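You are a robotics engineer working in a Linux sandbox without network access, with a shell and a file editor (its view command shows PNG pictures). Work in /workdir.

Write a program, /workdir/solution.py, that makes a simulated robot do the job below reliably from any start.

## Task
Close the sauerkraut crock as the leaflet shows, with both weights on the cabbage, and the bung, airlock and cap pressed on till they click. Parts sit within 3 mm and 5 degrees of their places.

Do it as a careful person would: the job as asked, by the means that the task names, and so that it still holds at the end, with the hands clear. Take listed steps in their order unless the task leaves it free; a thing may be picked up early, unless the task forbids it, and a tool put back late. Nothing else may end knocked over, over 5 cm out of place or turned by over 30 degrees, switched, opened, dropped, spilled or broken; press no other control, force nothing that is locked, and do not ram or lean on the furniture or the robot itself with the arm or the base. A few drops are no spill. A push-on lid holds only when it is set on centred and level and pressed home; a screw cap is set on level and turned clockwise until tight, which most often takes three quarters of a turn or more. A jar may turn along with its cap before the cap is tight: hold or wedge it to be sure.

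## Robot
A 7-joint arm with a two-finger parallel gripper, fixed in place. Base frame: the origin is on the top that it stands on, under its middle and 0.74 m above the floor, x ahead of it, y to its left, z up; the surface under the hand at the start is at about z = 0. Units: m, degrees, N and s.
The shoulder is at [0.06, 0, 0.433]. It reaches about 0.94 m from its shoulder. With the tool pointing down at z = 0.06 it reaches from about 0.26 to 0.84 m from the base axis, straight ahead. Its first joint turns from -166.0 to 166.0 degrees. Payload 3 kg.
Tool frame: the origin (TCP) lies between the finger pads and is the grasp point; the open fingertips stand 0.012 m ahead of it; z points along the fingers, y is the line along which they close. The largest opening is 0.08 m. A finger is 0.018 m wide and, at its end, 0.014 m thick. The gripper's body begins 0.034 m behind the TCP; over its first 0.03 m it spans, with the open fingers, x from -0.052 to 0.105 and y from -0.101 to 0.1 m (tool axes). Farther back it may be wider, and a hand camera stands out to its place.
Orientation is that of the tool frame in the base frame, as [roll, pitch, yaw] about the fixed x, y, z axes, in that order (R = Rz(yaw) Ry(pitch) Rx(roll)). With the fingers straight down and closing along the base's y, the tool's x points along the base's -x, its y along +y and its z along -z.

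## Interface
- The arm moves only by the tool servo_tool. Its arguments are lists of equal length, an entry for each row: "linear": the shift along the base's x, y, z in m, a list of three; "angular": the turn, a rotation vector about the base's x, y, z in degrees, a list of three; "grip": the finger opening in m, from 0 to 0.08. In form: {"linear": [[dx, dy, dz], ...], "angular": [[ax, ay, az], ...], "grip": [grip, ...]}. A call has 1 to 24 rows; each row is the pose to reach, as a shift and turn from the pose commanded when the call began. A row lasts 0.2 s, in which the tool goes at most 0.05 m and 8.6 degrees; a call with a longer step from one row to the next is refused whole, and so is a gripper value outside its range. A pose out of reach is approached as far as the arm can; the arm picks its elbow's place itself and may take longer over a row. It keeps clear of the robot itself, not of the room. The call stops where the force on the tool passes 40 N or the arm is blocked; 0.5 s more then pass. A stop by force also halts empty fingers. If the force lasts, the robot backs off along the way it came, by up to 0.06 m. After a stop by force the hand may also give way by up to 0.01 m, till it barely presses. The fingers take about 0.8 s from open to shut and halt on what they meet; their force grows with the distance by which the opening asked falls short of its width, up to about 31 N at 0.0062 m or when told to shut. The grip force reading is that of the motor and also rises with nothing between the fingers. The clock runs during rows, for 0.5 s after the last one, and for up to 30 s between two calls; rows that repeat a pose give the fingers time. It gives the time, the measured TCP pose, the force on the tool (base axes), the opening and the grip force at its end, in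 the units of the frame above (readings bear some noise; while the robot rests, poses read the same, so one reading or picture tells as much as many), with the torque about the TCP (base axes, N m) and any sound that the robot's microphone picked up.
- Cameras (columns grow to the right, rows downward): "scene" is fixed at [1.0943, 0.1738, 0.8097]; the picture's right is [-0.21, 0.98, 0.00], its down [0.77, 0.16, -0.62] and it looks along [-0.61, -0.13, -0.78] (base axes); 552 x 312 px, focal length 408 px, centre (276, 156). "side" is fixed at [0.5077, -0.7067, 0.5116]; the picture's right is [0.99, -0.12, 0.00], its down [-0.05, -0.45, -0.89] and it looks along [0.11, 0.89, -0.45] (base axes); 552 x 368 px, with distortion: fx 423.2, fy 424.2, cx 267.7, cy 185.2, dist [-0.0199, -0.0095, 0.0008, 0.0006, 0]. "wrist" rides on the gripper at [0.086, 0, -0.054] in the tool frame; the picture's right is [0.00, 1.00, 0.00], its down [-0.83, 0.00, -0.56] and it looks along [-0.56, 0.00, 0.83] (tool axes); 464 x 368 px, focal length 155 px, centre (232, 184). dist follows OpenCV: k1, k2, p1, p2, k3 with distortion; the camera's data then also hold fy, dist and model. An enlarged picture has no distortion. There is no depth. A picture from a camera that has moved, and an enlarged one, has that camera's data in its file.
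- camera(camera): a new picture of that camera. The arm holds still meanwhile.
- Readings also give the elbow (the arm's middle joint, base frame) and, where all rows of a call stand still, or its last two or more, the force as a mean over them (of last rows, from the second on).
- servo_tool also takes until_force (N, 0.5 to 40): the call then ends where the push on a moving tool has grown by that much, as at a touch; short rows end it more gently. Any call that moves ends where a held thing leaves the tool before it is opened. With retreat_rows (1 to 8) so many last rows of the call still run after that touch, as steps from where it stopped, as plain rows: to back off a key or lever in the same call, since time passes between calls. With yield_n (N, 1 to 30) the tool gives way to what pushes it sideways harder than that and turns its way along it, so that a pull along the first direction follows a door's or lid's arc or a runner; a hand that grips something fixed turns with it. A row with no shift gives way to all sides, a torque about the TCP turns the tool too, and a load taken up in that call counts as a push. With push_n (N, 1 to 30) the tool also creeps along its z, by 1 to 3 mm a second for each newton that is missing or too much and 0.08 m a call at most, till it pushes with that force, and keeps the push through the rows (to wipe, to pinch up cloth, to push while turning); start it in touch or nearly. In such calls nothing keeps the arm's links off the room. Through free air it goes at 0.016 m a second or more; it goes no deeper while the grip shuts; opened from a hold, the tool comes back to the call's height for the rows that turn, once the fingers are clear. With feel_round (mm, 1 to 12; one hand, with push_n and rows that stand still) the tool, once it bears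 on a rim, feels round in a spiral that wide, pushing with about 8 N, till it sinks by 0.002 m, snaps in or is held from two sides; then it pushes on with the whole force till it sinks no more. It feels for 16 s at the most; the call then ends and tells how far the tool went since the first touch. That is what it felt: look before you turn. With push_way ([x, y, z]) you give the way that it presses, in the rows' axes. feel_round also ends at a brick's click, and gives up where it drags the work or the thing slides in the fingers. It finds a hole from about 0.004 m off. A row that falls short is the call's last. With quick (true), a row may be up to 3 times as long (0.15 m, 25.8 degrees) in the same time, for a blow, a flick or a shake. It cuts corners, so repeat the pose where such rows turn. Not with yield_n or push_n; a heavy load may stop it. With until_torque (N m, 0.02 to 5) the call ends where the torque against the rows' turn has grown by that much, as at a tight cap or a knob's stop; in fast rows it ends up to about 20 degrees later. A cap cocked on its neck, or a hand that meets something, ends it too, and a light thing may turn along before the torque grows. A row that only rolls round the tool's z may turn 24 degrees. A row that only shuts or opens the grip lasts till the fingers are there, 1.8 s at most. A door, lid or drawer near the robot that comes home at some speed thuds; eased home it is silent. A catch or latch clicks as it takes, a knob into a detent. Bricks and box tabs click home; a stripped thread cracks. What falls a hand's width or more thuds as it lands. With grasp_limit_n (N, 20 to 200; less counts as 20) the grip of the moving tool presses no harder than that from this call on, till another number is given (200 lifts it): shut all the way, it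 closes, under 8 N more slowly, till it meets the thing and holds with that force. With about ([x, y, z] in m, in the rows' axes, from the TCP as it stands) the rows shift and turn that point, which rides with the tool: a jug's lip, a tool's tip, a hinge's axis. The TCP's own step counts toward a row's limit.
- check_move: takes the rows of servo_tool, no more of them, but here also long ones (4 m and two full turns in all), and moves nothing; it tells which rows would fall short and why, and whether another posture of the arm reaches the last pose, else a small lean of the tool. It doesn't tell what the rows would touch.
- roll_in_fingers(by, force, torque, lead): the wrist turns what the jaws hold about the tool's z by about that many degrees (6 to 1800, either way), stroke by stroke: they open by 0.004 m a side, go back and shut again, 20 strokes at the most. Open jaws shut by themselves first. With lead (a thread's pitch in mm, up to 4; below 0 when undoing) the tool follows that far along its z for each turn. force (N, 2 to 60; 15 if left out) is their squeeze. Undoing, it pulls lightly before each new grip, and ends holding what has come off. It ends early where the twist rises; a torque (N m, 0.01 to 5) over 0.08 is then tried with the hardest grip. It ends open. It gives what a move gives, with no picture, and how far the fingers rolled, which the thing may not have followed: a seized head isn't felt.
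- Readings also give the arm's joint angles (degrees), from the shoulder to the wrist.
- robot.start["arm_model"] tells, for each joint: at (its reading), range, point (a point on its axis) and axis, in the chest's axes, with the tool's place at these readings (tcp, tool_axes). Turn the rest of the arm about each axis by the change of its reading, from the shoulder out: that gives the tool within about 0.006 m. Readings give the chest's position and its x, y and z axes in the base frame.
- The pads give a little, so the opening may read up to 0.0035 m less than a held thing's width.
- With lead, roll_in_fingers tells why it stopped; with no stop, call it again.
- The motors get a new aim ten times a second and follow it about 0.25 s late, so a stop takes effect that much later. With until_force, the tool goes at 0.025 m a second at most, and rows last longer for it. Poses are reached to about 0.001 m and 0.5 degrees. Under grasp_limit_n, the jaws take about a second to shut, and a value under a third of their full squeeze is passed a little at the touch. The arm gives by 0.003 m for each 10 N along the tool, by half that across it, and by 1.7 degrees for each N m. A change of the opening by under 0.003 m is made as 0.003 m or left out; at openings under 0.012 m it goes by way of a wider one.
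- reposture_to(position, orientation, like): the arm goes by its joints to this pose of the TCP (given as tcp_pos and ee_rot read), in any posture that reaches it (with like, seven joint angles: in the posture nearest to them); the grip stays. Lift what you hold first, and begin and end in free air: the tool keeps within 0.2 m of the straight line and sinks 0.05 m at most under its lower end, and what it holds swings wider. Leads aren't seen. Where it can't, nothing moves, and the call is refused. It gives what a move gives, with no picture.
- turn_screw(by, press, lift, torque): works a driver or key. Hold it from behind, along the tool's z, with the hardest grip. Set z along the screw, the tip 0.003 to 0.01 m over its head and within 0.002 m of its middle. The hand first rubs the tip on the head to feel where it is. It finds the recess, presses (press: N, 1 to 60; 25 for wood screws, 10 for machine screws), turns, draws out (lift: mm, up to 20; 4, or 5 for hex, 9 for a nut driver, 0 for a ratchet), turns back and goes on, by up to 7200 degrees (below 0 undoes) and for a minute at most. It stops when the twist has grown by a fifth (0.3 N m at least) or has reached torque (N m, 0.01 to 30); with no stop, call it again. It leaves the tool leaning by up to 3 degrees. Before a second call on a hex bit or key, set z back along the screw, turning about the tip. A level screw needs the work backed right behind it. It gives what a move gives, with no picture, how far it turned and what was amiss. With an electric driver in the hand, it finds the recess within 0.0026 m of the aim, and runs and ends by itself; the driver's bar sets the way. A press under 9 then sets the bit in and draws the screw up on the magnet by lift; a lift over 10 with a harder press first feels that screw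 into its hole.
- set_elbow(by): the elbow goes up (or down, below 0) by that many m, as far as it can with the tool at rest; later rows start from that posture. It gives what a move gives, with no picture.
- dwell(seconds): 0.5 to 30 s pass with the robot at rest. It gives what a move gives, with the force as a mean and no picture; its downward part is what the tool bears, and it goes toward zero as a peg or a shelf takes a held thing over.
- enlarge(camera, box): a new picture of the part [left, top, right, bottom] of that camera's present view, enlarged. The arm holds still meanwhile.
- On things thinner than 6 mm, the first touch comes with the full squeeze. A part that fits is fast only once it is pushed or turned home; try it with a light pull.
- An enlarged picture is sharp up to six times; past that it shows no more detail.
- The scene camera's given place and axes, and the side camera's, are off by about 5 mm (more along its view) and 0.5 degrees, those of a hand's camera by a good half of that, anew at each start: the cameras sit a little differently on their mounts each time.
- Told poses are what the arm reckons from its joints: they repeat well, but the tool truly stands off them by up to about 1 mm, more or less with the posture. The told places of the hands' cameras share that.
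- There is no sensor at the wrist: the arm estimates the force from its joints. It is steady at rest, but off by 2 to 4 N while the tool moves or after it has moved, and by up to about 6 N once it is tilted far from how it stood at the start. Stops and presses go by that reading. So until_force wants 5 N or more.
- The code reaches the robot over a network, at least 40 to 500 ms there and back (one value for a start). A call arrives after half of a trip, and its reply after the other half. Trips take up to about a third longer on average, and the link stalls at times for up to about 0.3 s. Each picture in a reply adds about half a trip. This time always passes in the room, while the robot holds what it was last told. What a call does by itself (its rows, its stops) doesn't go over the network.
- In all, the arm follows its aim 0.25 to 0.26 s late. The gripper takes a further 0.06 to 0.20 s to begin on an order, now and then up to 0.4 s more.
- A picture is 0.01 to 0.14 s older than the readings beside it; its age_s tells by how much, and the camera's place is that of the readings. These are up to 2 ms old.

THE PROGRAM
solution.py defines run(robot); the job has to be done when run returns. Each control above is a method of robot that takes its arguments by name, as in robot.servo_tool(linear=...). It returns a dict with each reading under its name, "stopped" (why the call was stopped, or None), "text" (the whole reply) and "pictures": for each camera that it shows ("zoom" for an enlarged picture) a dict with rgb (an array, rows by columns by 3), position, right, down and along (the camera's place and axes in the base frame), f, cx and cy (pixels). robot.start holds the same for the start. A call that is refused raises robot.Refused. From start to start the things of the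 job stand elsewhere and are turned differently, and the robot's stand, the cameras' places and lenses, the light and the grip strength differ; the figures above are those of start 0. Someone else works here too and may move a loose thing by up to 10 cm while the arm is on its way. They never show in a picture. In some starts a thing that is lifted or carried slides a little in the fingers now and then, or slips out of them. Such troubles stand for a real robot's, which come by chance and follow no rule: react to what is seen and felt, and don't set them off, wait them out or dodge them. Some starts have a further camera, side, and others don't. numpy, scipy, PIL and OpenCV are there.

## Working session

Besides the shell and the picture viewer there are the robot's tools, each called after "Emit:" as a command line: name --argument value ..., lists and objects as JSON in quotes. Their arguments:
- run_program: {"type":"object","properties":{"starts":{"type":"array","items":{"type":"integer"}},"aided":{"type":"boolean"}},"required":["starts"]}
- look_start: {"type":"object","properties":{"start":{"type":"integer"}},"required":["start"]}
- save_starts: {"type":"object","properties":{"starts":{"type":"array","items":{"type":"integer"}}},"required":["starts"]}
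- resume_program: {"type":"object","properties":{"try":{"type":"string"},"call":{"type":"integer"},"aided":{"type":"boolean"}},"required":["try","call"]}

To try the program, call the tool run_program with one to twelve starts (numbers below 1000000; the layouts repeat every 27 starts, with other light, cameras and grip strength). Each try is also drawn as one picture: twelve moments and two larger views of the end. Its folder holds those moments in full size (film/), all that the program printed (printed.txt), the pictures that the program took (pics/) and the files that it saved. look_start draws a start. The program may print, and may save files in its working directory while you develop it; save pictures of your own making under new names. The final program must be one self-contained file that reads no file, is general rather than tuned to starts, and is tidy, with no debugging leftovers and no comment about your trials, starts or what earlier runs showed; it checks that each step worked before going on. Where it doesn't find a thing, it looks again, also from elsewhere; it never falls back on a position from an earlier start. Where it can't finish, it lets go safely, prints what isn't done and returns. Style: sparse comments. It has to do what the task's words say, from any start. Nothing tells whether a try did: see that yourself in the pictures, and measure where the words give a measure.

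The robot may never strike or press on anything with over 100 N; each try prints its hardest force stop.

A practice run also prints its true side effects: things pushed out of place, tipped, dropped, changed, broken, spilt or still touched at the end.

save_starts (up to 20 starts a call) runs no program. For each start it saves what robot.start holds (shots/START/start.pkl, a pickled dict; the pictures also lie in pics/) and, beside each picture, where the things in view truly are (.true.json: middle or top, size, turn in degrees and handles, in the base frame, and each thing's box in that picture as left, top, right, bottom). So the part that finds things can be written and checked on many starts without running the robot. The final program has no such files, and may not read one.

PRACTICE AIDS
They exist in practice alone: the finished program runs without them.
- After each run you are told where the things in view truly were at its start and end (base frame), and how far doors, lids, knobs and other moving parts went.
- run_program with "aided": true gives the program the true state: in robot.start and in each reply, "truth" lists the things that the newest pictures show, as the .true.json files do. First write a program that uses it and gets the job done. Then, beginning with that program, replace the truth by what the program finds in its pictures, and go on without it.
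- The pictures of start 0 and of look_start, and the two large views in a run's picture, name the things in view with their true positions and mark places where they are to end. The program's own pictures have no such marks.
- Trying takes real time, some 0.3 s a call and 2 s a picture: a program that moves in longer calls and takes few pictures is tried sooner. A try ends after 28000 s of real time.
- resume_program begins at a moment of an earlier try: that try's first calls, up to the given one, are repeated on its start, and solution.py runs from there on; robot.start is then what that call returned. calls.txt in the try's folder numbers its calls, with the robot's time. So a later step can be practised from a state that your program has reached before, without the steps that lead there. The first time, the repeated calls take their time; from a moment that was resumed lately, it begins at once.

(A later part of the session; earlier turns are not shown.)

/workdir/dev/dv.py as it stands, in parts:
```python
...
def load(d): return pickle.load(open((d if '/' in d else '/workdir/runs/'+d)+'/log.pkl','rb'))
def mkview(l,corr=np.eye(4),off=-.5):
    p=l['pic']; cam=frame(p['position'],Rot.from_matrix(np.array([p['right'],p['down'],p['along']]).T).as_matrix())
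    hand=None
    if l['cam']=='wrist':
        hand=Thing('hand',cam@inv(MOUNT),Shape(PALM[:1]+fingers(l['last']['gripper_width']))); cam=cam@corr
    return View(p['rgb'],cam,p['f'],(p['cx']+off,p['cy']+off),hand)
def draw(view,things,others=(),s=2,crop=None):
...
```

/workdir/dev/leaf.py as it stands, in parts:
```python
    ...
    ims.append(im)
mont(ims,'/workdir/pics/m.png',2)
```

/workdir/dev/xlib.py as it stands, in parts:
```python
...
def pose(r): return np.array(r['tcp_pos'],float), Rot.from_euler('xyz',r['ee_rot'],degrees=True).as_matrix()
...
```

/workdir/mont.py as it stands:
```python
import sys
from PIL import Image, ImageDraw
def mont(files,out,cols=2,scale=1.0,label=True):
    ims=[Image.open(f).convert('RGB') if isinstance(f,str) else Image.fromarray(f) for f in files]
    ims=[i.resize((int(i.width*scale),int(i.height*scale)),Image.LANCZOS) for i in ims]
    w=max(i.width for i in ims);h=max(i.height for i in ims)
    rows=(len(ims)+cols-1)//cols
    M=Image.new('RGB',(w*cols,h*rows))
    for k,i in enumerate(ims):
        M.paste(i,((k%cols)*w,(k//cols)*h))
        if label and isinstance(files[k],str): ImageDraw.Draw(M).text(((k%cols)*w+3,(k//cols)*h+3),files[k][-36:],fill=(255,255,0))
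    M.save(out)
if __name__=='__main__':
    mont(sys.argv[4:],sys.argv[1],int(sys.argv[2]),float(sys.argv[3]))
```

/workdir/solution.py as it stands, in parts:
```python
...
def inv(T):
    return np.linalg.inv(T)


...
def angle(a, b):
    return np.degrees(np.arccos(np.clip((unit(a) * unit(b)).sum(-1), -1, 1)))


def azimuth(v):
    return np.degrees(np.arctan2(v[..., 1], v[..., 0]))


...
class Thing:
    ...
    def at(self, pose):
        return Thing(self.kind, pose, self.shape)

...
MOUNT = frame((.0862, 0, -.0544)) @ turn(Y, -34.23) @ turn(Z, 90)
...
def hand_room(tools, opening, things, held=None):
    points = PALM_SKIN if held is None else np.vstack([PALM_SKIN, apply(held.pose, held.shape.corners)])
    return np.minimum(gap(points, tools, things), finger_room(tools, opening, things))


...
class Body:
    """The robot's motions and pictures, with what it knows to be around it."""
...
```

```bash
cd /workdir && cat > dev/hooks.py <<'E'


# ---- development wrapper ----
import pickle, time, traceback
np.set_printoptions(precision=1, suppress=True, linewidth=200)
LOG, TRUE, STATES = [], {}, []
KIND = {'airlock bell':'bell','airlock dust cap':'cap','clear airlock':'airlock','crock leaflet':'leaflet','half moon weight':'weight','rubber bung':'bung','sauerkraut crock':'crock','wooden crock cover':'cover','airlock board':'small board','crock lid board':'large board'}
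class Spy:
    def __init__(s, r): s.r = r; s.start = r.start; s.Refused = r.Refused; s.last = {k: v for k, v in r.start.items() if k != 'pictures'}; s.tag = ''; s.n = 0
    def __getattr__(s, name):
        def call(**kw):
            s.n += 1
            try: out = getattr(s.r, name)(**kw)
            except s.r.Refused as e: print('     REFUSED', s.n, name, str(e)[:150]); raise
            if name in ('camera', 'enlarge'):
                LOG.append(dict(tag=s.tag, n=s.n, cam=kw['camera'], pic=list(out['pictures'].values())[0], last=s.last, truth=out.get('truth')))
                if out.get('truth'):
                    for k in {t['name'] for t in out['truth']}: TRUE[KIND.get(k, k)] = [t for t in out['truth'] if t['name'] == k]
            elif 'tcp_pos' in out:
                s.last = {k: v for k, v in out.items() if k != 'pictures'}
                heard = [l for l in out['text'].splitlines() if l.startswith('heard')]
                if out['stopped'] or heard: print('     #%d %s z=%.1f F=%s %s %s' % (s.n, name, out['tcp_pos'][2] * 1000, np.array(out['ft_force']), str(out['stopped'] or '')[:110], heard))
            return out
        return call
def say(t, pose=None):
    t = t if pose is None else t.at(pose)
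    T = TRUE.get(t.kind)
    e = ''
    if T:
        b = min(T, key=lambda u: np.linalg.norm(u['centre'] - t.centre)); e = ' err%s tilt%s' % (np.round(1000 * (t.centre - b['centre']), 1), b['tilt'])
    return '%s c%s az%.0f tilt%.1f m%.2f%s' % (t.kind, t.centre * 1000, azimuth(t.axis if angle(t.axis, Z) > 20 else t.pose[:3, 0]), angle(t.axis, Z), t.merit, e)
def wrap(name, after=None, before=None):
    f = getattr(Job, name)
    def g(self, *a, **k):
        old = self.robot.tag; self.robot.tag = name; t0 = time.process_time()
        if before: print('#%d p%d %s %s' % (self.robot.n, len(LOG), name, before(self, *a)))
        try: r = f(self, *a, **k)
        finally: self.robot.tag = old
        if after: print('  #%d p%d %s: %s [%.0fs]' % (self.robot.n, len(LOG), name, after(self, r, *a), time.process_time() - t0))
        return r
    setattr(Job, name, g)
def snap(j):
    STATES.append(dict(n=j.robot.n, things=[(t.kind, t.pose, t.clicked) for t in j.things], stack=[j.things.index(t) for t in j.stack if t in j.things], lens=j.lens, table=j.table, joints=j.joints)); return len(STATES) - 1
def gdesc(j, r, part, *a):
    if r is None: return '%s none (state %d)' % (part.kind, snap(j))
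    loc = inv(part.pose) @ r[0]
    return '%s lean %.0f roll %.0f beta %.0f s %.0f open %.0f room %.1f (state %d)' % (part.kind, angle(r[0][:3, 2], -Z), 90 - angle(r[0][:3, 1], Z), np.degrees(np.arctan2(loc[2, 0], -loc[2, 2])), loc[2, 3] * 1000, r[1] * 1000, 1000 * hand_room(r[0], r[1], j.things), snap(j))
wrap('calibrate', lambda j, r: j.lens[:3, 3] * 1000)
wrap('survey', lambda j, r: '\n    '.join([''] + [say(t) for t in j.things[1:]]))
wrap('inspect', lambda j, r, t, *a: '%s %s' % (r, say(t)))
wrap('find', lambda j, r, *a: say(r), lambda j, *a: a)
wrap('misfit', lambda j, r, t: np.array(r))
wrap('choose_grip', gdesc)
wrap('pick', lambda j, r, *a: 'width %.1f' % (j.opening * 1000))
wrap('measure_held', lambda j, r: 'o%s axis%s m%.2f %s' % (j.held.pose[:3, 3] * 1000, np.degrees(np.arcsin(j.held.axis)), j.held.merit, say(j.held, j.tool @ j.held.pose).split('m0.00')[1]))
wrap('lower', lambda j, r, seat, *a: 'let go at %s from seat' % ((j.things[-1].pose - seat)[:3, 3] * 1000))
wrap('press', lambda j, r, t: t.clicked)
_correct = Job.correct
def correct(self, thing, *a, **k):
    p = thing.centre; r = _correct(self, thing, *a, **k)
    if self.robot.tag != 'survey': print('     correct', thing.kind, r, (thing.centre - p) * 1000, 'm%.2f' % LAST[0])
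    return r
Job.correct = correct
LAST = [0]; _fit = fit
def fit(*a, **k):
    r = _fit(*a, **k); LAST[0] = r.merit
    if len(a[1]) and r.kind != 'pads': FITS[max(v.no for v in a[1])] = (r.kind, r.pose, r.merit)
    return r
FITS = {}; _view_of = Body.view_of
def view_of(self, *a, **k):
    v = _view_of(self, *a, **k); v.no = len(LOG) - 1; LOG[-1]['lens'] = self.lens; return v
Body.view_of = view_of
_run = run
def run(robot):
    try: _run(Spy(robot))
    except Exception: print(traceback.format_exc()[-900:])
    finally:
        for i, f in FITS.items(): LOG[i]['fit'] = f
        pickle.dump(LOG, open('log.pkl', 'wb')); pickle.dump(STATES, open('states.pkl', 'wb')); print('cpu %.0f s' % time.process_time())
E
cat > dev/ov.py <<'E'
from dv import *
L=load(sys.argv[1]); ims=[]
for i in [int(a) for a in sys.argv[3:]]:
    l=L[i]; v=mkview(l,inv(MOUNT)@l['lens']@MOUNT)
    im=draw(v,[Thing(*l['fit'][:2])] if 'fit' in l else [],s=1)
    cv2.putText(im,'%d %s %s'%(i,l['tag'],'%s %.2f'%l['fit'][::2] if 'fit' in l else ''),(3,14),0,.5,(255,255,0)); ims.append(im)
mont(ims,'/workdir/pics/m.png',int(sys.argv[2]))
E
cat > mk.sh <<'E'
#!/bin/sh
cd /workdir; if [ "$1" = final ]; then cat src/[a-z]_*.py > solution.py; else cat src/[a-z]_*.py dev/hooks.py > solution.py; fi; python3 -c "import ast;ast.parse(open('solution.py').read())"
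E
chmod +x mk.sh; ./mk.sh
```

```text
(no output)
```

Emit:
run_program --starts '[6]' --aided true

```text
start 6: the program ran to its end; ended at 395 s after 261 calls; force stops 0; side effects: kraut bell is still touched; picture: runs/008_start6/film.png
truly, at the start (base frame, m): sauerkraut crock middle [0.395, 0.38, 0.058], turned 12.0 degrees; half moon weight middle [0.241, 0.638, 0.024], turned 86.0 degrees; half moon weight middle [0.235, 0.546, 0.024], turned -94.0 degrees; wooden crock cover middle [0.386, 0.582, 0.025], turned -94.0 degrees; airlock bell middle [0.314, 0.211, 0.029], turned 57.0 degrees; rubber bung middle [0.26, 0.23, 0.022], turned -90.0 degrees; clear airlock middle [0.414, 0.214, 0.019], turned 1.0 degrees; airlock dust cap middle [0.265, 0.138, 0.014], turned -42.0 degrees; airlock board middle [0.3, 0.195, 0.014], turned -90.0 degrees; crock leaflet middle [0.615, 0.455, 0.133], turned -89.0 degrees
truly, at the end (base frame, m): sauerkraut crock middle [0.395, 0.38, 0.058], turned 12.0 degrees; half moon weight middle [0.425, 0.386, 0.088], turned 12.0 degrees; half moon weight middle [0.363, 0.374, 0.088], turned -168.0 degrees; wooden crock cover middle [0.395, 0.38, 0.125], turned -112.0 degrees; airlock bell middle [0.266, 0.234, 0.085], turned 57.0 degrees; rubber bung middle [0.395, 0.38, 0.137], turned -20.0 degrees; clear airlock middle [0.395, 0.38, 0.177], turned 12.0 degrees; airlock dust cap middle [0.265, 0.138, 0.014], turned -42.0 degrees; airlock board middle [0.3, 0.195, 0.014], turned -90.0 degrees; crock lid board middle [0.318, 0.586, 0.004], turned -94.0 degrees; crock leaflet middle [0.615, 0.455, 0.133], turned -89.0 degrees; glass lid board middle [0.195, 0.14, -0.301], turned -90.0 degrees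; glass lid middle [0.078, 0.195, -0.291], turned -90.0 degrees; spring clip middle [0.078, 0.092, -0.281], turned -90.0 degrees
rlock lean 20 roll 0 beta 70 s 60 open 52 room 3.0 (state 4) [2s]
  #197 p55 measure_held: o[-54.8   0.1  25. ] axis[ 70.6   0.  -19.4] m0.00  err[-0.8 -0.   0.9] tilt90 [0s]
  #197 p55 pick: width 36.3 [0s]
  #202 p56 measure_held: o[-54.8   0.1  25.1] axis[ 70.6  -0.  -19.4] m0.00  err[-1.1  0.7 -0.6] tilt0 [0s]
     correct bung True [-0.2  0.6 -0. ] m0.64
     #207 servo_tool z=194.1 F=[ 3.5 -1.2  1.3] stopped in row 21: the force on the tool changed by as much as was asked; the commanded pose now lies on the r []
  #209 p57 lower: let go at [-0.1  0.3  1. ] from seat [0s]
  #215 p59 inspect: True airlock c[395.3 380.2 178.3] az-93 tilt0.5 m0.74 err[ 0.3  0.2 -0.7] tilt0 [1s]
     correct bung False [0. 0. 0.] m0.40
  #215 p59 misfit: [0.7 1.2 0.5 0. ] [0s]
     correct airlock True [-0.3  0.   0.2] m0.70
     #230 servo_tool z=233.1 F=[-3.6 -3.5 16. ]  ['heard: snap']
  #232 p60 press: True [0s]
  #238 p62 inspect: True airlock c[395.1 380.  177.1] az-93 tilt0.4 m0.75 err[0.1 0.  0.1] tilt0 [1s]
     correct bung False [0. 0. 0.] m0.19
  #238 p62 misfit: [ 0.7 -0.1  0.4  0. ] [0s]
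  #241 p63 inspect: False bell c[313.6 209.9  29.2] az0 tilt0.6 m0.77 err[ 46.6 -24.1   0.2] tilt0 [0s]
#241 p63 find ('bell', array([0.3, 0.2, 0. ]))
  #249 p66 inspect: True bell c[264.  233.9  31.9] az-0 tilt5.8 m0.54 err[-3.  -0.1  2.9] tilt0 [1s]
  #249 p66 find: bell c[264.  233.9  31.9] az-0 tilt5.8 m0.54 err[-3.  -0.1  2.9] tilt0 [5s]
  #249 p66 misfit: [ 196.1 -157.2    5.8    0. ] [0s]
  #249 p66 choose_grip: bell lean 6 roll -0 beta 0 s 41 open 36 room 7.0 (state 5) [2s]
ion.py", line 1378, in run
    try: _run(Spy(robot))
         ~~~~^^^^^^^^^^^^
  File "solution.py", line 1303, in run
    Job(robot).finish()
    ~~~~~~~~~~~~~~~~~^^
  File "solution.py", line 1298, in finish
    self.step()
    ~~~~~~~~~^^
  File "solution.py", line 1290, in step
    self.move(part)
    ~~~~~~~~~^^^^^^
  File "solution.py", line 1260, in move
    self.pick(part, *grip)
    ~~~~~~~~~^^^^^^^^^^^^^
  File "solution.py", line 1340, in g
    try: r = f(self, *a, **k)
             ~^^^^^^^^^^^^^^^
  File "solution.py", line 1164, in pick
    self.measure_held()
    ~~~~~~~~~~~~~~~~~^^
  File "solution.py", line 1340, in g
    try: r = f(self, *a, **k)
             ~^^^^^^^^^^^^^^^
  File "solution.py", line 1176, in measure_held
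    raise Trouble(f"the {guess.kind} does not sit in the fingers as expected")
<run_path>.Trouble: the bell does not sit in the fingers as expected

cpu 83 s
```

```bash
cd /workdir && wc -l src/*.py dev/*.py && cat mk.sh && cat src/a_shapes.py
```

```text
  299 src/a_shapes.py
  264 src/b_vision.py
  139 src/c_arm.py
  130 src/d_robot.py
  135 src/e_plan.py
  336 src/f_job.py
   70 dev/bundle.py
   20 dev/calrun.py
   23 dev/col.py
   41 dev/dv.py
   28 dev/ear.py
   13 dev/ear2.py
   38 dev/fing.py
   23 dev/fing2.py
   79 dev/hooks.py
   64 dev/kin.py
   12 dev/leaf.py
    5 dev/lm.py
   14 dev/meas.py
    7 dev/ov.py
   16 dev/plantest.py
   21 dev/seektest.py
   58 dev/xlib.py
 1835 total
#!/bin/sh
cd /workdir; if [ "$1" = final ]; then cat src/[a-z]_*.py > solution.py; else cat src/[a-z]_*.py dev/hooks.py > solution.py; fi; python3 -c "import ast;ast.parse(open('solution.py').read())"
"""Closes the sauerkraut crock: weights, cover, bung, airlock, bell and dust cap, in the leaflet's order.

Parts are found by fitting their known outlines to pictures of the wrist camera. Each is measured before
the grasp, in the hand and after it is set; the next step is always chosen from what was last seen.
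"""
import itertools

import cv2
import numpy as np
from scipy.spatial import ConvexHull
from scipy.spatial.transform import Rotation as Rot

MM = 1e-3
X, Y, Z = np.eye(3)


def unit(v):
    v = np.asarray(v, float)
    return v / (np.linalg.norm(v, axis=-1, keepdims=True) + 1e-12)


def frame(place=(0, 0, 0), R=np.eye(3)):
    place, R = np.asarray(place, float), np.asarray(R, float)
    T = np.zeros(np.broadcast_shapes(place.shape[:-1], R.shape[:-2]) + (4, 4))
    T[..., :3, :3], T[..., :3, 3], T[..., 3, 3] = R, place, 1
    return T


def turn(axis, degrees):
    return frame(R=Rot.from_rotvec(np.radians(degrees)[..., None] * axis).as_matrix())


def inv(T):
    return np.linalg.inv(T)


def apply(T, points):
    return points @ np.swapaxes(T[..., :3, :3], -1, -2) + T[..., None, :3, 3]


def angle(a, b):
    return np.degrees(np.arccos(np.clip((unit(a) * unit(b)).sum(-1), -1, 1)))


def azimuth(v):
    return np.degrees(np.arctan2(v[..., 1], v[..., 0]))


def heading(degrees):
    return turn(Z, degrees)[..., :3, 0]


def twisted(T, twist, centre):
    """T shifted by twist[:3] and turned by twist[3:] about centre."""
    R = Rot.from_rotvec(twist[..., 3:]).as_matrix()
    return frame(centre + twist[..., :3] - R @ centre, R) @ T


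def levelled(T, up=Z):
    """T turned the short way about its origin till its z points along up."""
    return frame(T[:3, 3], Rot.align_vectors([up], [T[:3, 2]])[0].as_matrix() @ T[:3, :3])


def polyline(corners, step=2.5 * MM):
    """Points along a polyline, with their directions."""
    points, ways = [], []
    for a, b in zip(corners[:-1], corners[1:]):
        n = max(1, round(np.linalg.norm(b - a) / step))
        points.append(a + (np.arange(n)[:, None] + .5) / n * (b - a))
        ways.append(np.tile(unit(b - a), (n, 1)))
    return np.vstack(points), np.vstack(ways)


def circle(radius, height, count):
    out = heading(np.arange(count) * 360 / count)
    return out * radius + height * Z, np.cross(Z, out)


def rays(p, eye):
    return p[:, None] + (eye - p)[:, None] * np.geomspace(.008, .97, 44)[:, None]


class Convex:
    """A convex solid given by its corners (mm)."""

    def __init__(self, corners):
        self.corners = np.array(corners, float) * MM
        self.planes = np.unique(ConvexHull(self.corners).equations.round(7), axis=0)

    def distance(self, p):
        return (p @ self.planes[:, :3].T + self.planes[:, 3]).max(-1)

    def edges(self, eye):
        return []


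def block(*spans):
    return Convex(list(itertools.product(*spans)))


class Sweep:
    """A profile (mm, anticlockwise: offset, height, crease weight) swept round z or along a convex plan."""
    CELL = .2 * MM

    def __init__(self, profile, plan=None):
        profile = np.array([tuple(p) + (0,) * (3 - len(p)) for p in profile], float)
        self.profile, self.crease = profile[:, :2] * MM, profile[:, 2]
        self.normals = unit(np.roll(self.profile, -1, 0) - self.profile) @ [[0, -1], [1, 0]]
        self.plan = None if plan is None else np.c_[plan, np.zeros(len(plan))] * MM
        if plan is None:
            self.corners = np.vstack([circle(r, z, 24)[0] for r, z in self.profile])
        else:
            self.sides = np.cross(unit(np.roll(self.plan, -1, 0) - self.plan), Z)
            self.corners = np.vstack([self.plan + z * Z for z in (self.profile[:, 1].min(), self.profile[:, 1].max())])
        section = self.profile - (self.profile[:, :1] == 0) * (plan is None) * np.array([.03, 0])
        self.origin = section.min(0) - .03
        inside = np.zeros(np.ceil((section.max(0) + .03 - self.origin) / self.CELL).astype(int)[::-1], np.uint8)
        cv2.fillPoly(inside, [np.round((section - self.origin) / self.CELL * 16).astype(np.int32)], 1, shift=4)
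        self.table = self.CELL * (cv2.distanceTransform(1 - inside, cv2.DIST_L2, 5)
                                  - cv2.distanceTransform(inside, cv2.DIST_L2, 5) + inside)

    def distance(self, p):
        if self.plan is None:
            r = np.hypot(p[..., 0], p[..., 1])
        else:
            r = (p @ self.sides.T - (self.plan * self.sides).sum(1)).max(-1)
        cell = np.round((np.stack([r, p[..., 2]], -1) - self.origin) / self.CELL)
        near = np.clip(cell, 0, np.array(self.table.shape[::-1]) - 1).astype(int)
        d, beyond = self.table[near[..., 1], near[..., 0]], self.CELL * np.linalg.norm(cell - near, axis=-1)
        return np.where(beyond > 0, np.hypot(d, beyond), d)

    def edges(self, eye):
        """Outline and crease points seen from eye, as (points, directions, weights)."""
        found = []
        for j, (r, z) in enumerate(self.profile):
            before, after = self.normals[j - 1], self.normals[j]
            if self.plan is None and r > 0:
                p, way = circle(r, z, int(np.clip(2500 * r, 24, 96)))
            elif self.plan is not None and r > -.01:
                p, way = polyline(np.vstack([self.plan, self.plan[0]]), 4 * MM)
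                p = p + r * np.cross(way, Z) + z * Z
            else:
                continue
            ray = unit(eye - p)
            a, b = ((ray * (n[0] * np.cross(way, Z) + n[1] * Z)).sum(1) > 0 for n in (before, after))
            convex = before[0] * after[1] > before[1] * after[0]
            found.append((p, way, np.where((a != b) & convex, 1, self.crease[j] * (a & b))))
            r2, z2 = self.profile[(j + 1) % len(self.profile)]
            if self.plan is None and after[0] > .3 and np.hypot(r2 - r, z2 - z) > 3 * MM:
                cosine = (r - after[1] * (eye[2] - z) / after[0]) / max(np.hypot(*eye[:2]), 1e-6)
                for side in (-1, 1) if abs(cosine) < 1 else ():
                    out = heading(azimuth(eye) + side * np.degrees(np.arccos(cosine)))
                    p, way = polyline([out * r + z * Z, out * r2 + z2 * Z], 2 * MM)
                    found.append((p, way, np.ones(len(p))))
        return found


class Shape:
    """Solids, with marks (points, directions, weight) drawn on them; a weight below 0 is a thin dark line."""

    def __init__(self, solids, marks=()):
        self.solids, self.marks = solids, marks
        self.corners = np.vstack([s.corners for s in solids])
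        self.low, self.high = self.corners.min(0), self.corners.max(0)
        self.centre, self.size = (self.low + self.high) / 2, (self.high - self.low).max()

    def distance(self, p, cutoff=.03):
        d = np.full(p.shape[:-1], cutoff)
        near = ((p > self.low - cutoff) & (p < self.high + cutoff)).all(-1)
        if near.any():
            q = p[near]
            d[near] = np.minimum(np.min([s.distance(q) for s in self.solids], 0), cutoff)
        return d

    def edges(self, eye):
        found = [e for s in self.solids for e in s.edges(eye)]
        found += [(p, way, np.full(len(p), weight)) for p, way, weight in self.marks]
        p, way, weight = (np.concatenate(a) for a in zip(*found))
        return p[weight != 0], way[weight != 0], weight[weight != 0]


def board(a, b):
    return Shape([Sweep([(-90, 0), (0, 0), (0, 7.2), (-.8, 8), (-90, 8)], [(a, -b), (a, b), (-a, b), (-a, -b)])])


def crock():
    solids = [Sweep([(0, 0), (70, 0), (73, 20), (76, 55), (75.2, 80), (73, 102), (75.8, 106.7), (75.9, 113.3),
                     (75.3, 114.4), (74, 115), (68.15, 115, 1), (65, 72), (0, 72)])]
    ridge, crest = (np.array([(x, side * y, z) for side in (-1, 1) for x, y in half[::-side]]) for half, z in
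                    ((((73, 27), (86, 16), (89, 10)), 88), (((71, 24), (83, 13.5), (85, 9)), 92)))
    marks = []
    for flip in (1, 1, 1), (-1, -1, 1):
        solids.append(Convex(np.vstack([ridge, crest, crest - 8 * Z]) * flip))
        marks += [polyline(line * flip * MM, 1.5 * MM) + (weight,) for line, weight in ((ridge, 1), (crest, .3))]
    return Shape(solids, marks)


def leaflet():
    face = frame((0, -97 * MM, 0)) @ turn(X, 60)
    lines = [[(u, 15), (u, 275)] for u in (-203, -68, 67, 201)] + [[(-203, v), (201, v)] for v in (15, 100, 188, 275)]
    marks = [polyline(apply(face, np.c_[line, (0, 0)] * MM), .012) + (-.5,) for line in lines]
    for u, v, *radii in ((-136, 222, 26, 30), (-2, 222, 26, 30), (133, 223, 22, 30), (-2, 127, 19, 23),
                         (-136, 53, 13, 12), (-1, 48, 26, 31), (133, 52, 33, 33), (133, 52, 10, 10)):
        ring = heading(np.arange(0, 361, 20)) * (*radii, 0) + (u, v, 0)
        marks.append(polyline(apply(face, ring * MM), .012) + (1,))
    return Shape([Convex([(x, y, z) for x in (-210, 210) for y, z in ((-97, 0), (56, 265), (62, 263), (98, 0))])], marks)


HALF_MOON = [(62 * np.cos(a) - 28, 62 * np.sin(a)) for a in np.linspace(-1.5385, 1.5385, 21)]
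SHAPES = {
    "crock": crock(),
    "weight": Shape([
        Sweep([(-40, 0), (-1, 0), (-.1, 1.4), (-.1, 11.1, .6), (-1, 12), (-40, 12)], HALF_MOON),
        Sweep([(0, 11), (8.8, 11), (8.8, 12), (10.15, 30.1), (10.1, 30.6, .7), (9.4, 31), (0, 31)])]),
    "cover": Shape([Sweep([(11, 0), (63, 0), (64.5, 2), (64.5, 7), (75, 7), (76.2, 7.7), (76.2, 13), (75.5, 14.4),
                           (74, 15), (22, 15), (22, 31), (21.7, 32.4, .3), (20.5, 33.2), (16.3, 33.3, .8),
                           (15, 31.6), (14.5, 15), (11, 15)])]),
    "bung": Shape([Sweep([(5.1, 0, 1), (12.5, 0), (13.75, 1.9), (15.55, 28, 1), (6.5, 28, .6), (5.15, 26.5, .8)])]),
    "airlock": Shape([Sweep([(3, 0), (3.8, 0), (4.8, 1.1), (4.8, 18), (8, 18), (8, 20.2), (4.8, 20.2), (4.8, 27.4),
                             (18, 35.4), (19, 37), (19, 88, .6), (17, 88), (17, 37), (3, 29)])],
                     [circle(19 * MM, 58 * MM, 48) + (-1.5,)]),
    "bell": Shape([Sweep([(9.4, 0, 1), (11, 0), (11, 39.5), (10.3, 41.3, .3), (8.5, 42), (0, 42), (0, 40),
                          (9.4, 40)])]),
    "cap": Shape([Sweep([(20, 0, .7), (22.95, 0), (22.9, 10.2), (22.75, 10.6, .6), (22, 11), (0, 11), (0, 9), (20, 9)])]),
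    "socket": Shape([Sweep([(0, 0), (13, 0), (13, 19), (12, 20, .3), (6.5, 20), (5, 18.5, .7), (5, 2), (0, 2)])]),
    "large board": board(85, 150),
    "small board": board(70, 80),
    "leaflet": leaflet(),
    "stand": Shape([block((-210, 145), (-145, 205), (45, 101)),
                    Convex(np.vstack([circle(80, z, 8)[0] + 60 * X for z in (100, 520)]))]),
    "unseen": Shape([block((-1500, 1500), (-1500, 1500), (0, 270))]),
}

PALM = [Convex([(x * s, y * t, z) for s in (-1, 1) for t in (-1, 1)
                for x, y, z in ((18, 96, -34), (22, 103, -44), (32, 104, -100), (32, 104, -135))]),
        block((-53, -25), (-17, 17), (-87, -46)),
        Convex([(x, y, z) for y in (-13, 13) for x, z in ((97, -45), (111, -67), (90, -84), (74, -61))]),
        Convex([(x, y, z) for y in (-7, 7) for x, z in ((30, -98), (30, -85), (88, -63), (90, -76))])]


def pads(opening):
    """The edges of the dark finger pads that the wrist camera sees, in the tool frame."""
    lines = np.array([[(10.55, 1, 7.2), (10.55, 8, 7.2)], [(-5, 1, -8.4), (-5, 7, -8.4)],
                      [(11.15, 8.3, -7.4), (11.15, 8.3, 4.2)], [(9.15, 6.95, -8.4), (-3, 6.95, -8.4)]]) * MM
    marks = [polyline((line + Y * opening / 2) * (1, side, 1), MM) + (1,) for line in lines for side in (-1, 1)]
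    return Shape([block((-1, 1), (-1, 1), (-1, 1))], marks)


def fingers(opening):
    """The two fingers at that opening, in the tool frame."""
    solids = []
    for side in (-1, 1):
        for levels in (((9, 0, 14, 9.5), (6.5, 0, 14, 12), (9, 0, 14, -7)),
                       ((9, 7.5, 15, -7), (10.5, 17, 26, -22), (10.5, 17, 26, -35))):
            solids.append(Convex([(s * x, side * (opening / 2 / MM + y), z) for x, inner, outer, z in levels
                                  for s in (-1, 1) for y in (inner, outer)]))
    return solids


class Thing:
    def __init__(self, kind, pose=np.eye(4), shape=None):
        self.kind, self.pose, self.shape = kind, pose, shape or SHAPES[kind]
        self.merit, self.views, self.clicked = 0, [], False

    def at(self, pose):
        return Thing(self.kind, pose, self.shape)

    def distance(self, p, cutoff=.03):
        return self.shape.distance((p - self.pose[:3, 3]) @ self.pose[:3, :3], cutoff)

    def outline(self, eye):
        """The edges that the thing itself does not hide from the eye: points, directions and weights."""
        eye = apply(inv(self.pose), eye)[0]
        p, way, weight = self.shape.edges(eye)
        seen = self.shape.distance(rays(p, eye), MM).min(1) > -.35 * MM
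        return apply(self.pose, p[seen]), way[seen] @ self.pose[:3, :3].T, weight[seen]

    @property
    def corners(self):
        return apply(self.pose, self.shape.corners)

    @property
    def centre(self):
        return apply(self.pose, self.shape.centre)[0]

    @property
    def top(self):
        return apply(self.pose, self.shape.high * Z)[0]

    @property
    def axis(self):
        return self.pose[:3, 2]


def clearance(things, p, cutoff=.03):
    d = np.full(p.shape[:-1], cutoff)
    for thing in things:
        d = np.minimum(d, thing.distance(p, cutoff))
    return d
```

```bash
cd /workdir && cat src/b_vision.py
```

```text
MOUNT = frame((.0862, 0, -.0544)) @ turn(Y, -34.23) @ turn(Z, 90)
WRIST_SIZE, WRIST_FOCAL = np.array([464, 368]), 155


def sample(image, uv):
    flat = np.asarray(uv, np.float32).reshape(-1, 2)
    padded = np.resize(flat, (-(-len(flat) // 1024), 1024, 2))
    values = cv2.remap(image, padded, None, cv2.INTER_LINEAR, borderMode=cv2.BORDER_REPLICATE)
    return values.reshape(-1, *image.shape[2:])[:len(flat)].reshape(uv.shape[:-1] + image.shape[2:])


class View:
    """A picture with its camera; hand is the gripper as it stood, which hides part of the picture."""

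    def __init__(self, rgb, camera, focal, middle, hand=None):
        self.rgb, self.camera, self.focal, self.middle, self.hand = rgb, camera, focal, np.array(middle), hand
        self.size = np.array(rgb.shape[1::-1])
        self.smooth = cv2.GaussianBlur(rgb.astype(np.float32), (0, 0), 1.2)
        self.lab = cv2.GaussianBlur(cv2.cvtColor(rgb.astype(np.float32) / 255, cv2.COLOR_RGB2Lab), (0, 0), .8)
        self.gx, self.gy = (cv2.Scharr(self.lab, -1, *d) / 32 for d in ((1, 0), (0, 1)))
        power = (self.gx ** 2 + self.gy ** 2).sum(2)
        self.faint = .5 + 2.5 * np.sqrt(np.percentile(power[power > 0], 25))
        self.maps = {}

    @property
    def eye(self):
        return self.camera[:3, 3]

    def project(self, p):
        v = (p - self.eye) @ self.camera[:3, :3]
        return self.focal * v[..., :2] / np.maximum(v[..., 2:], 1e-3) + self.middle

    def contains(self, uv, border=2):
        u, v = uv[..., 0], uv[..., 1]
        return (u > border) & (v > border) & (u < self.size[0] - 1 - border) & (v < self.size[1] - 1 - border)

    def sees(self, p, others=()):
        seen = self.contains(self.project(p))
        if seen.any():
            room = clearance([t for t in (*others, self.hand) if t], rays(p[seen], self.eye)[:, 8:], 2 * MM)
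            seen[seen] = room.min(1) > .8 * MM
        return seen

    def outline(self, thing, others=()):
        p, way, weight = thing.outline(self.eye)
        seen = self.sees(p, others)
        return p[seen], way[seen], weight[seen]

    def colour(self, p):
        """Log red over green, log blue over green and log brightness where the points appear."""
        red, green, blue = np.moveaxis(np.log(sample(self.smooth, self.project(p)) + 4), -1, 0)
        return np.stack([red - green, blue - green, green], -1)

    def across(self, p, way):
        uv = self.project(p)
        return uv, unit(self.project(p + 1e-4 * way) - uv) @ [[0, -1], [1, 0]]

    def directions(self, blur):
        """Edge direction at each pixel as a doubled angle, about equally strong for all clear edges."""
        if blur not in self.maps:
            xx, yy, xy = ((a * b).sum(2) for a, b in ((self.gx, self.gx), (self.gy, self.gy), (self.gx, self.gy)))
            size = np.sqrt(xx + yy) + 1e-6
            crest = (size / cv2.dilate(size, np.ones((5, 5), np.uint8))) ** 4
            field = np.dstack([xx - yy, 2 * xy]) * (crest / (size ** 2 + self.faint ** 2))[..., None]
            self.maps[blur] = cv2.GaussianBlur(field.astype(np.float32), (0, 0), blur) * np.hypot(blur, .8) * 1.1
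        return self.maps[blur]

    def agreement(self, p, way, blur, shifts=0):
        """How well the picture's edges run along the given ones, also for many shifts of them."""
        n, uv = self.across(p, way)[1], self.project(p + shifts)
        field = sample(self.directions(blur), uv)
        along = field[..., 0] * (n[..., 0] ** 2 - n[..., 1] ** 2) + field[..., 1] * 2 * n[..., 0] * n[..., 1]
        return np.clip(along, -.2, 1) * self.contains(uv)

    def match(self, p, way, weight, reach):
        """For each point the offset (px) to the best edge across it, that edge's clarity, and the normal."""
        uv, n = self.across(p, way)
        t = np.arange(-2 * reach - 1, 2 * reach + 1.01, .5)
        line = uv[:, None] + t[:, None] * n[:, None]
        gx, gy = sample(self.gx, line), sample(self.gy, line)
        nx, ny = n[:, 0, None, None], n[:, 1, None, None]
        size = np.linalg.norm(gx * nx + gy * ny, axis=2) - .7 * np.linalg.norm(gx * ny - gy * nx, axis=2)
        thin = weight < 0
        if thin.any():
            half = 1.2 + .4 * MM * self.focal / np.linalg.norm(p[0] - self.eye)
            left, mid, right = (sample(self.lab, line[thin] + s * half * n[thin, None])[..., 0] for s in (-1, 0, 1))
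            size[thin] = .5 * (left + right - 2 * mid) - .3 * np.abs(left - right)
        a, b, c = size[:, :-2], size[:, 1:-1], size[:, 2:]
        clarity = np.where((b >= a) & (b > c) & (b > 0), b ** 2 / (b ** 2 + self.faint ** 2), 0)
        best = np.arange(len(p)), np.argmax(clarity * b.clip(0) ** .3 * np.exp(-.5 * (t[1:-1] / reach) ** 2), 1)
        shift = .25 * (c - a)[best] / np.maximum((2 * b - a - c)[best], 1e-6)
        return t[1:-1][best[1]] + shift.clip(-.25, .25), clarity[best], n

    def slopes(self, p, n, centre):
        """How far each point moves across its edge (px) for a twist about centre."""
        v = (p - self.eye) @ self.camera[:3, :3]
        g = np.c_[n, -(n * v[:, :2]).sum(1) / v[:, 2]] * self.focal / v[:, 2:] @ self.camera[:3, :3].T
        return np.c_[g, np.cross(p - centre, g)]


def doubt(shift, turning, axes=np.eye(4)):
    """Spread of a pose (mm and degrees along and about the given axes) as a matrix on twists."""
    return np.kron(np.eye(2), axes[:3, :3]) * np.r_[np.ones(3) * shift * MM, np.radians(np.ones(3) * turning)]


def scatter(thing, views, spread, others):
    """Moves the thing within the spread to where its outline agrees best with the pictures."""
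    rng = np.random.default_rng(0)
    scale = 1.
    for blur in (7, 4, 4, 2, 2):
        draws = rng.normal(size=(400, 6)) * scale
        draws[0] = 0
        moves = twisted(np.eye(4), draws @ spread.T, thing.centre)
        merit = -.002 * (draws ** 2).sum(1)
        for view in views:
            p, way, weight = (a[::2] for a in view.outline(thing, others))
            if len(p):
                fits = view.agreement(apply(moves, p), way @ moves[:, :3, :3].transpose(0, 2, 1), blur)
                merit = merit + fits @ np.abs(weight) / np.abs(weight).sum()
        thing = thing.at(moves[np.argmax(merit)] @ thing.pose)
        scale *= .55
    return thing


def fit(thing, views, spread, others=(), wide=False):
    """Lays the thing's outline on the pictures' edges; spread says how far its pose may be off."""
    prior, firmness = thing, np.linalg.inv(spread @ spread.T)
    if wide:
        thing = scatter(thing, views, spread, others)
    for reach in (4, 3, 2, 1.5, 1):
        centre, rows = thing.centre, []
        for view in views:
            p, way, weight = view.outline(thing, others)
            if len(p):
                offset, clarity, n = view.match(p, way, weight, reach)
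                rows.append(np.c_[view.slopes(p, n, centre), offset, clarity * np.abs(weight)])
        if not rows:
            break
        J, offset, trust = np.split(np.vstack(rows), (6, 7), 1)
        drift = np.r_[centre - prior.centre, Rot.from_matrix((thing.pose @ inv(prior.pose))[:3, :3]).as_rotvec()]
        twist = np.zeros((6, 1))
        for _ in range(4):
            w = .15 * trust / (1 + ((offset - J @ twist) / (.5 * reach)) ** 2) ** 2
            twist = np.linalg.solve(J.T @ (w * J) + firmness, J.T @ (w * offset) - firmness @ drift[:, None])
        thing = thing.at(twisted(thing.pose, twist[:, 0], centre))
    thing = thing.at(thing.pose)
    thing.merit, thing.views = np.mean([support(thing, view, others) for view in views]), views
    return thing


def support(thing, view, others=()):
    """The share of the thing's outline that lies on edges of the picture."""
    p, way, weight = view.outline(thing, others)
    if len(p) < 8:
        return 0.
    offset, clarity, _ = view.match(p, way, weight, 1)
    return (clarity * np.exp(-.5 * (offset / 1.2) ** 2)) @ np.abs(weight) / (np.abs(weight).sum() + 3)


def lying(step, end=360):
    return turn(Z, np.arange(0, end, step)) @ turn(Y, 90)


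FIXTURES = ("crock", "leaflet", "large board", "small board", "socket")
UPRIGHT = np.eye(4)[None]
BLUE, WOOD = (-.29, .3, .14), (.26, -.36, .15)
# kind: the ways it can rest, its tint against the table's (red, blue, tolerance), points that show the tint
LOOKS = {
    "crock": (UPRIGHT, (0, -.42, .25), circle(.035, .072, 6)[0]),
    "leaflet": (turn(Z, np.arange(0, 360, 3)) @ frame(.28 * Y), (0, 0, 9), Z[None] * .1),
    "large board": (turn(Z, np.arange(0, 180, 3)), BLUE, np.array(list(itertools.product((-.075, .075), (-.14, 0, .14), [.008])))),
    "small board": (turn(Z, np.arange(0, 180, 5)), BLUE, np.array(list(itertools.product((-.06, 0, .06), (-.07, .07), [.008])))),
    "socket": (UPRIGHT, WOOD, circle(.009, .02, 6)[0]),
    "weight": (turn(Z, np.arange(0, 360, 8)), (.05, -.06, .08), circle(1, .012, 6)[0] * (.017, .04, 1)),
    "cover": (UPRIGHT, WOOD, circle(.05, .015, 6)[0]),
    "bung": (np.vstack([UPRIGHT, lying(20)]), (.85, -.78, .4), circle(.009, .018, 6)[0]),
    "airlock": (lying(8), (-.09, .09, .13), np.outer(np.linspace(.04, .08, 4), Z)),
    "bell": (np.vstack([UPRIGHT, lying(12, 180)]), (-.01, .03, .09), np.outer(np.linspace(.01, .036, 4), Z)),
    "cap": (UPRIGHT, (1.2, -.14, .5), circle(.016, .01, 6)[0]),
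}


def tinted(thing, view, table, shifts=0):
    """From 0 to 1: whether the picture has the thing's colour where the thing would be."""
    _, (*tint, tolerance), spots = LOOKS[thing.kind]
    off = view.colour(apply(thing.pose, spots) + shifts)[..., :2] - tint
    off = 0 * off if table is None else off - table
    return (1 / (1 + ((off ** 2).sum(-1) / tolerance ** 2) ** 2)).mean(-1)


def set_down(thing, others, level=0):
    """The thing at the height where it rests on that level, or on a board under its middle."""
    boards = [t for t in others if "board" in t.kind]
    if clearance(boards, thing.centre[None] * (1, 1, 0) + 4 * MM * Z)[0] < 0:
        level = max(level, 8 * MM)
    return thing.at(frame(Z * (level - thing.corners[:, 2].min())) @ thing.pose)


def clash(thing, others):
    """How deep the thing would reach into the others."""
    others = [t for t in others if "board" not in t.kind]
    return -min(0, clearance(others, np.linspace(thing.centre, thing.corners, 3)).min())


def seek(kind, view, spot, span, others, table):
    """The likeliest poses of such a thing within a square round the spot and resting at its level, best first."""
    step = np.clip(.06 * SHAPES[kind].size, .0025, .007)
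    blur = round(max(1, .7 * step * view.focal / np.linalg.norm(view.eye - spot)), 1)
    tiles = int(np.ceil(span / .18))
    line = np.arange(-span / tiles / 2, span / tiles / 2, step)
    grid = np.array(list(itertools.product(line, line, [0])))
    guesses = []
    for tile in itertools.product(*[(np.arange(tiles) + .5) / tiles - .5] * 2, [0]):
        middle = spot + span * np.array(tile)
        shifts = grid[view.sees(middle + grid + .016 * Z, others) | (kind == "leaflet")][:, None]
        for stance in LOOKS[kind][0] if len(shifts) else ():
            thing = Thing(kind, stance)
            foot = np.r_[thing.centre[:2] * (kind != "leaflet"), thing.corners[:, 2].min() - 4 * MM]
            thing = thing.at(frame(middle - foot) @ stance)
            tint = tinted(thing, view, table, shifts)
            likely = np.flatnonzero(tint > .2)
            p, way, weight = thing.outline(view.eye)
            if len(likely) and len(p):
                few = np.linspace(0, len(p) - 1, min(len(p), 70)).astype(int)
                weight = np.abs(weight[few])
                score = view.agreement(p[few], way[few], blur, shifts[likely]) @ weight / weight.sum() * tint[likely]
                guesses.append((score.max(), thing.at(frame(shifts[likely[score.argmax()], 0]) @ thing.pose)))
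    found, tried = [], []
    for _, guess in sorted(guesses, key=lambda g: -g[0]):
        if len(tried) < 8 and sum(np.linalg.norm(guess.centre - c) < 5 * step for c in tried) < 3:
            tried.append(guess.centre)
            fixed = kind in FIXTURES
            spread = doubt((step / MM, step / MM, 1 if fixed else 2.5), (.2, .2, 3) if fixed else 6)
            thing = fit(set_down(guess, others, spot[2]), [view], spread, others, wide=True)
            shown = len(view.outline(thing, others)[0]) / max(1, len(thing.outline(view.eye)[0]))
            thing.merit *= tinted(thing, view, table) ** .5 * min(1, shown / .6)
            if clash(thing, others) < 4 * MM:
                found.append(thing)
    return sorted(found, key=lambda t: -t.merit)


def hollow(thing, height, others):
    """How much darker than its side a tube's end looks, in the pictures that face this end."""
    end = apply(thing.pose, circle(3 * MM, height, 6)[0])
    out = unit(end.mean(0) - thing.centre)
    side = apply(thing.pose, LOOKS[thing.kind][2])
    return max([view.colour(side)[:, 2].max() - np.median(view.colour(end)[:, 2]) - .55 for view in thing.views
                if angle(view.eye - end[0], out) < 68 and view.sees(end + 2 * MM * out, others).all()], default=0)


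def best_reading(thing, views, others):
    """Fits the thing anew, also in the other poses that look much the same."""
    if thing.kind == "crock":
        turned = [thing.at(thing.pose @ turn(Z, yaw)) for yaw in range(-88, 92, 4)]
        thing = max(turned, key=lambda t: sum(support(t, view, others) for view in views))
        return fit(thing, views, doubt(2, (.2, .2, 3)), others, wide=True)
    poses = [thing.pose]
    if thing.kind in ("bung", "bell", "cap") and thing.centre[2] < .2:
        middle = frame(thing.shape.centre)
        poses.append(thing.pose @ middle @ turn(X, 180) @ inv(middle))
    fits = [fit(thing.at(pose), views, doubt(2, 4), others, wide=True) for pose in poses]
    return max(fits, key=lambda t: t.merit + (t.kind == "bell" and hollow(t, 0, others) - hollow(t, t.shape.high[2], others)))
```

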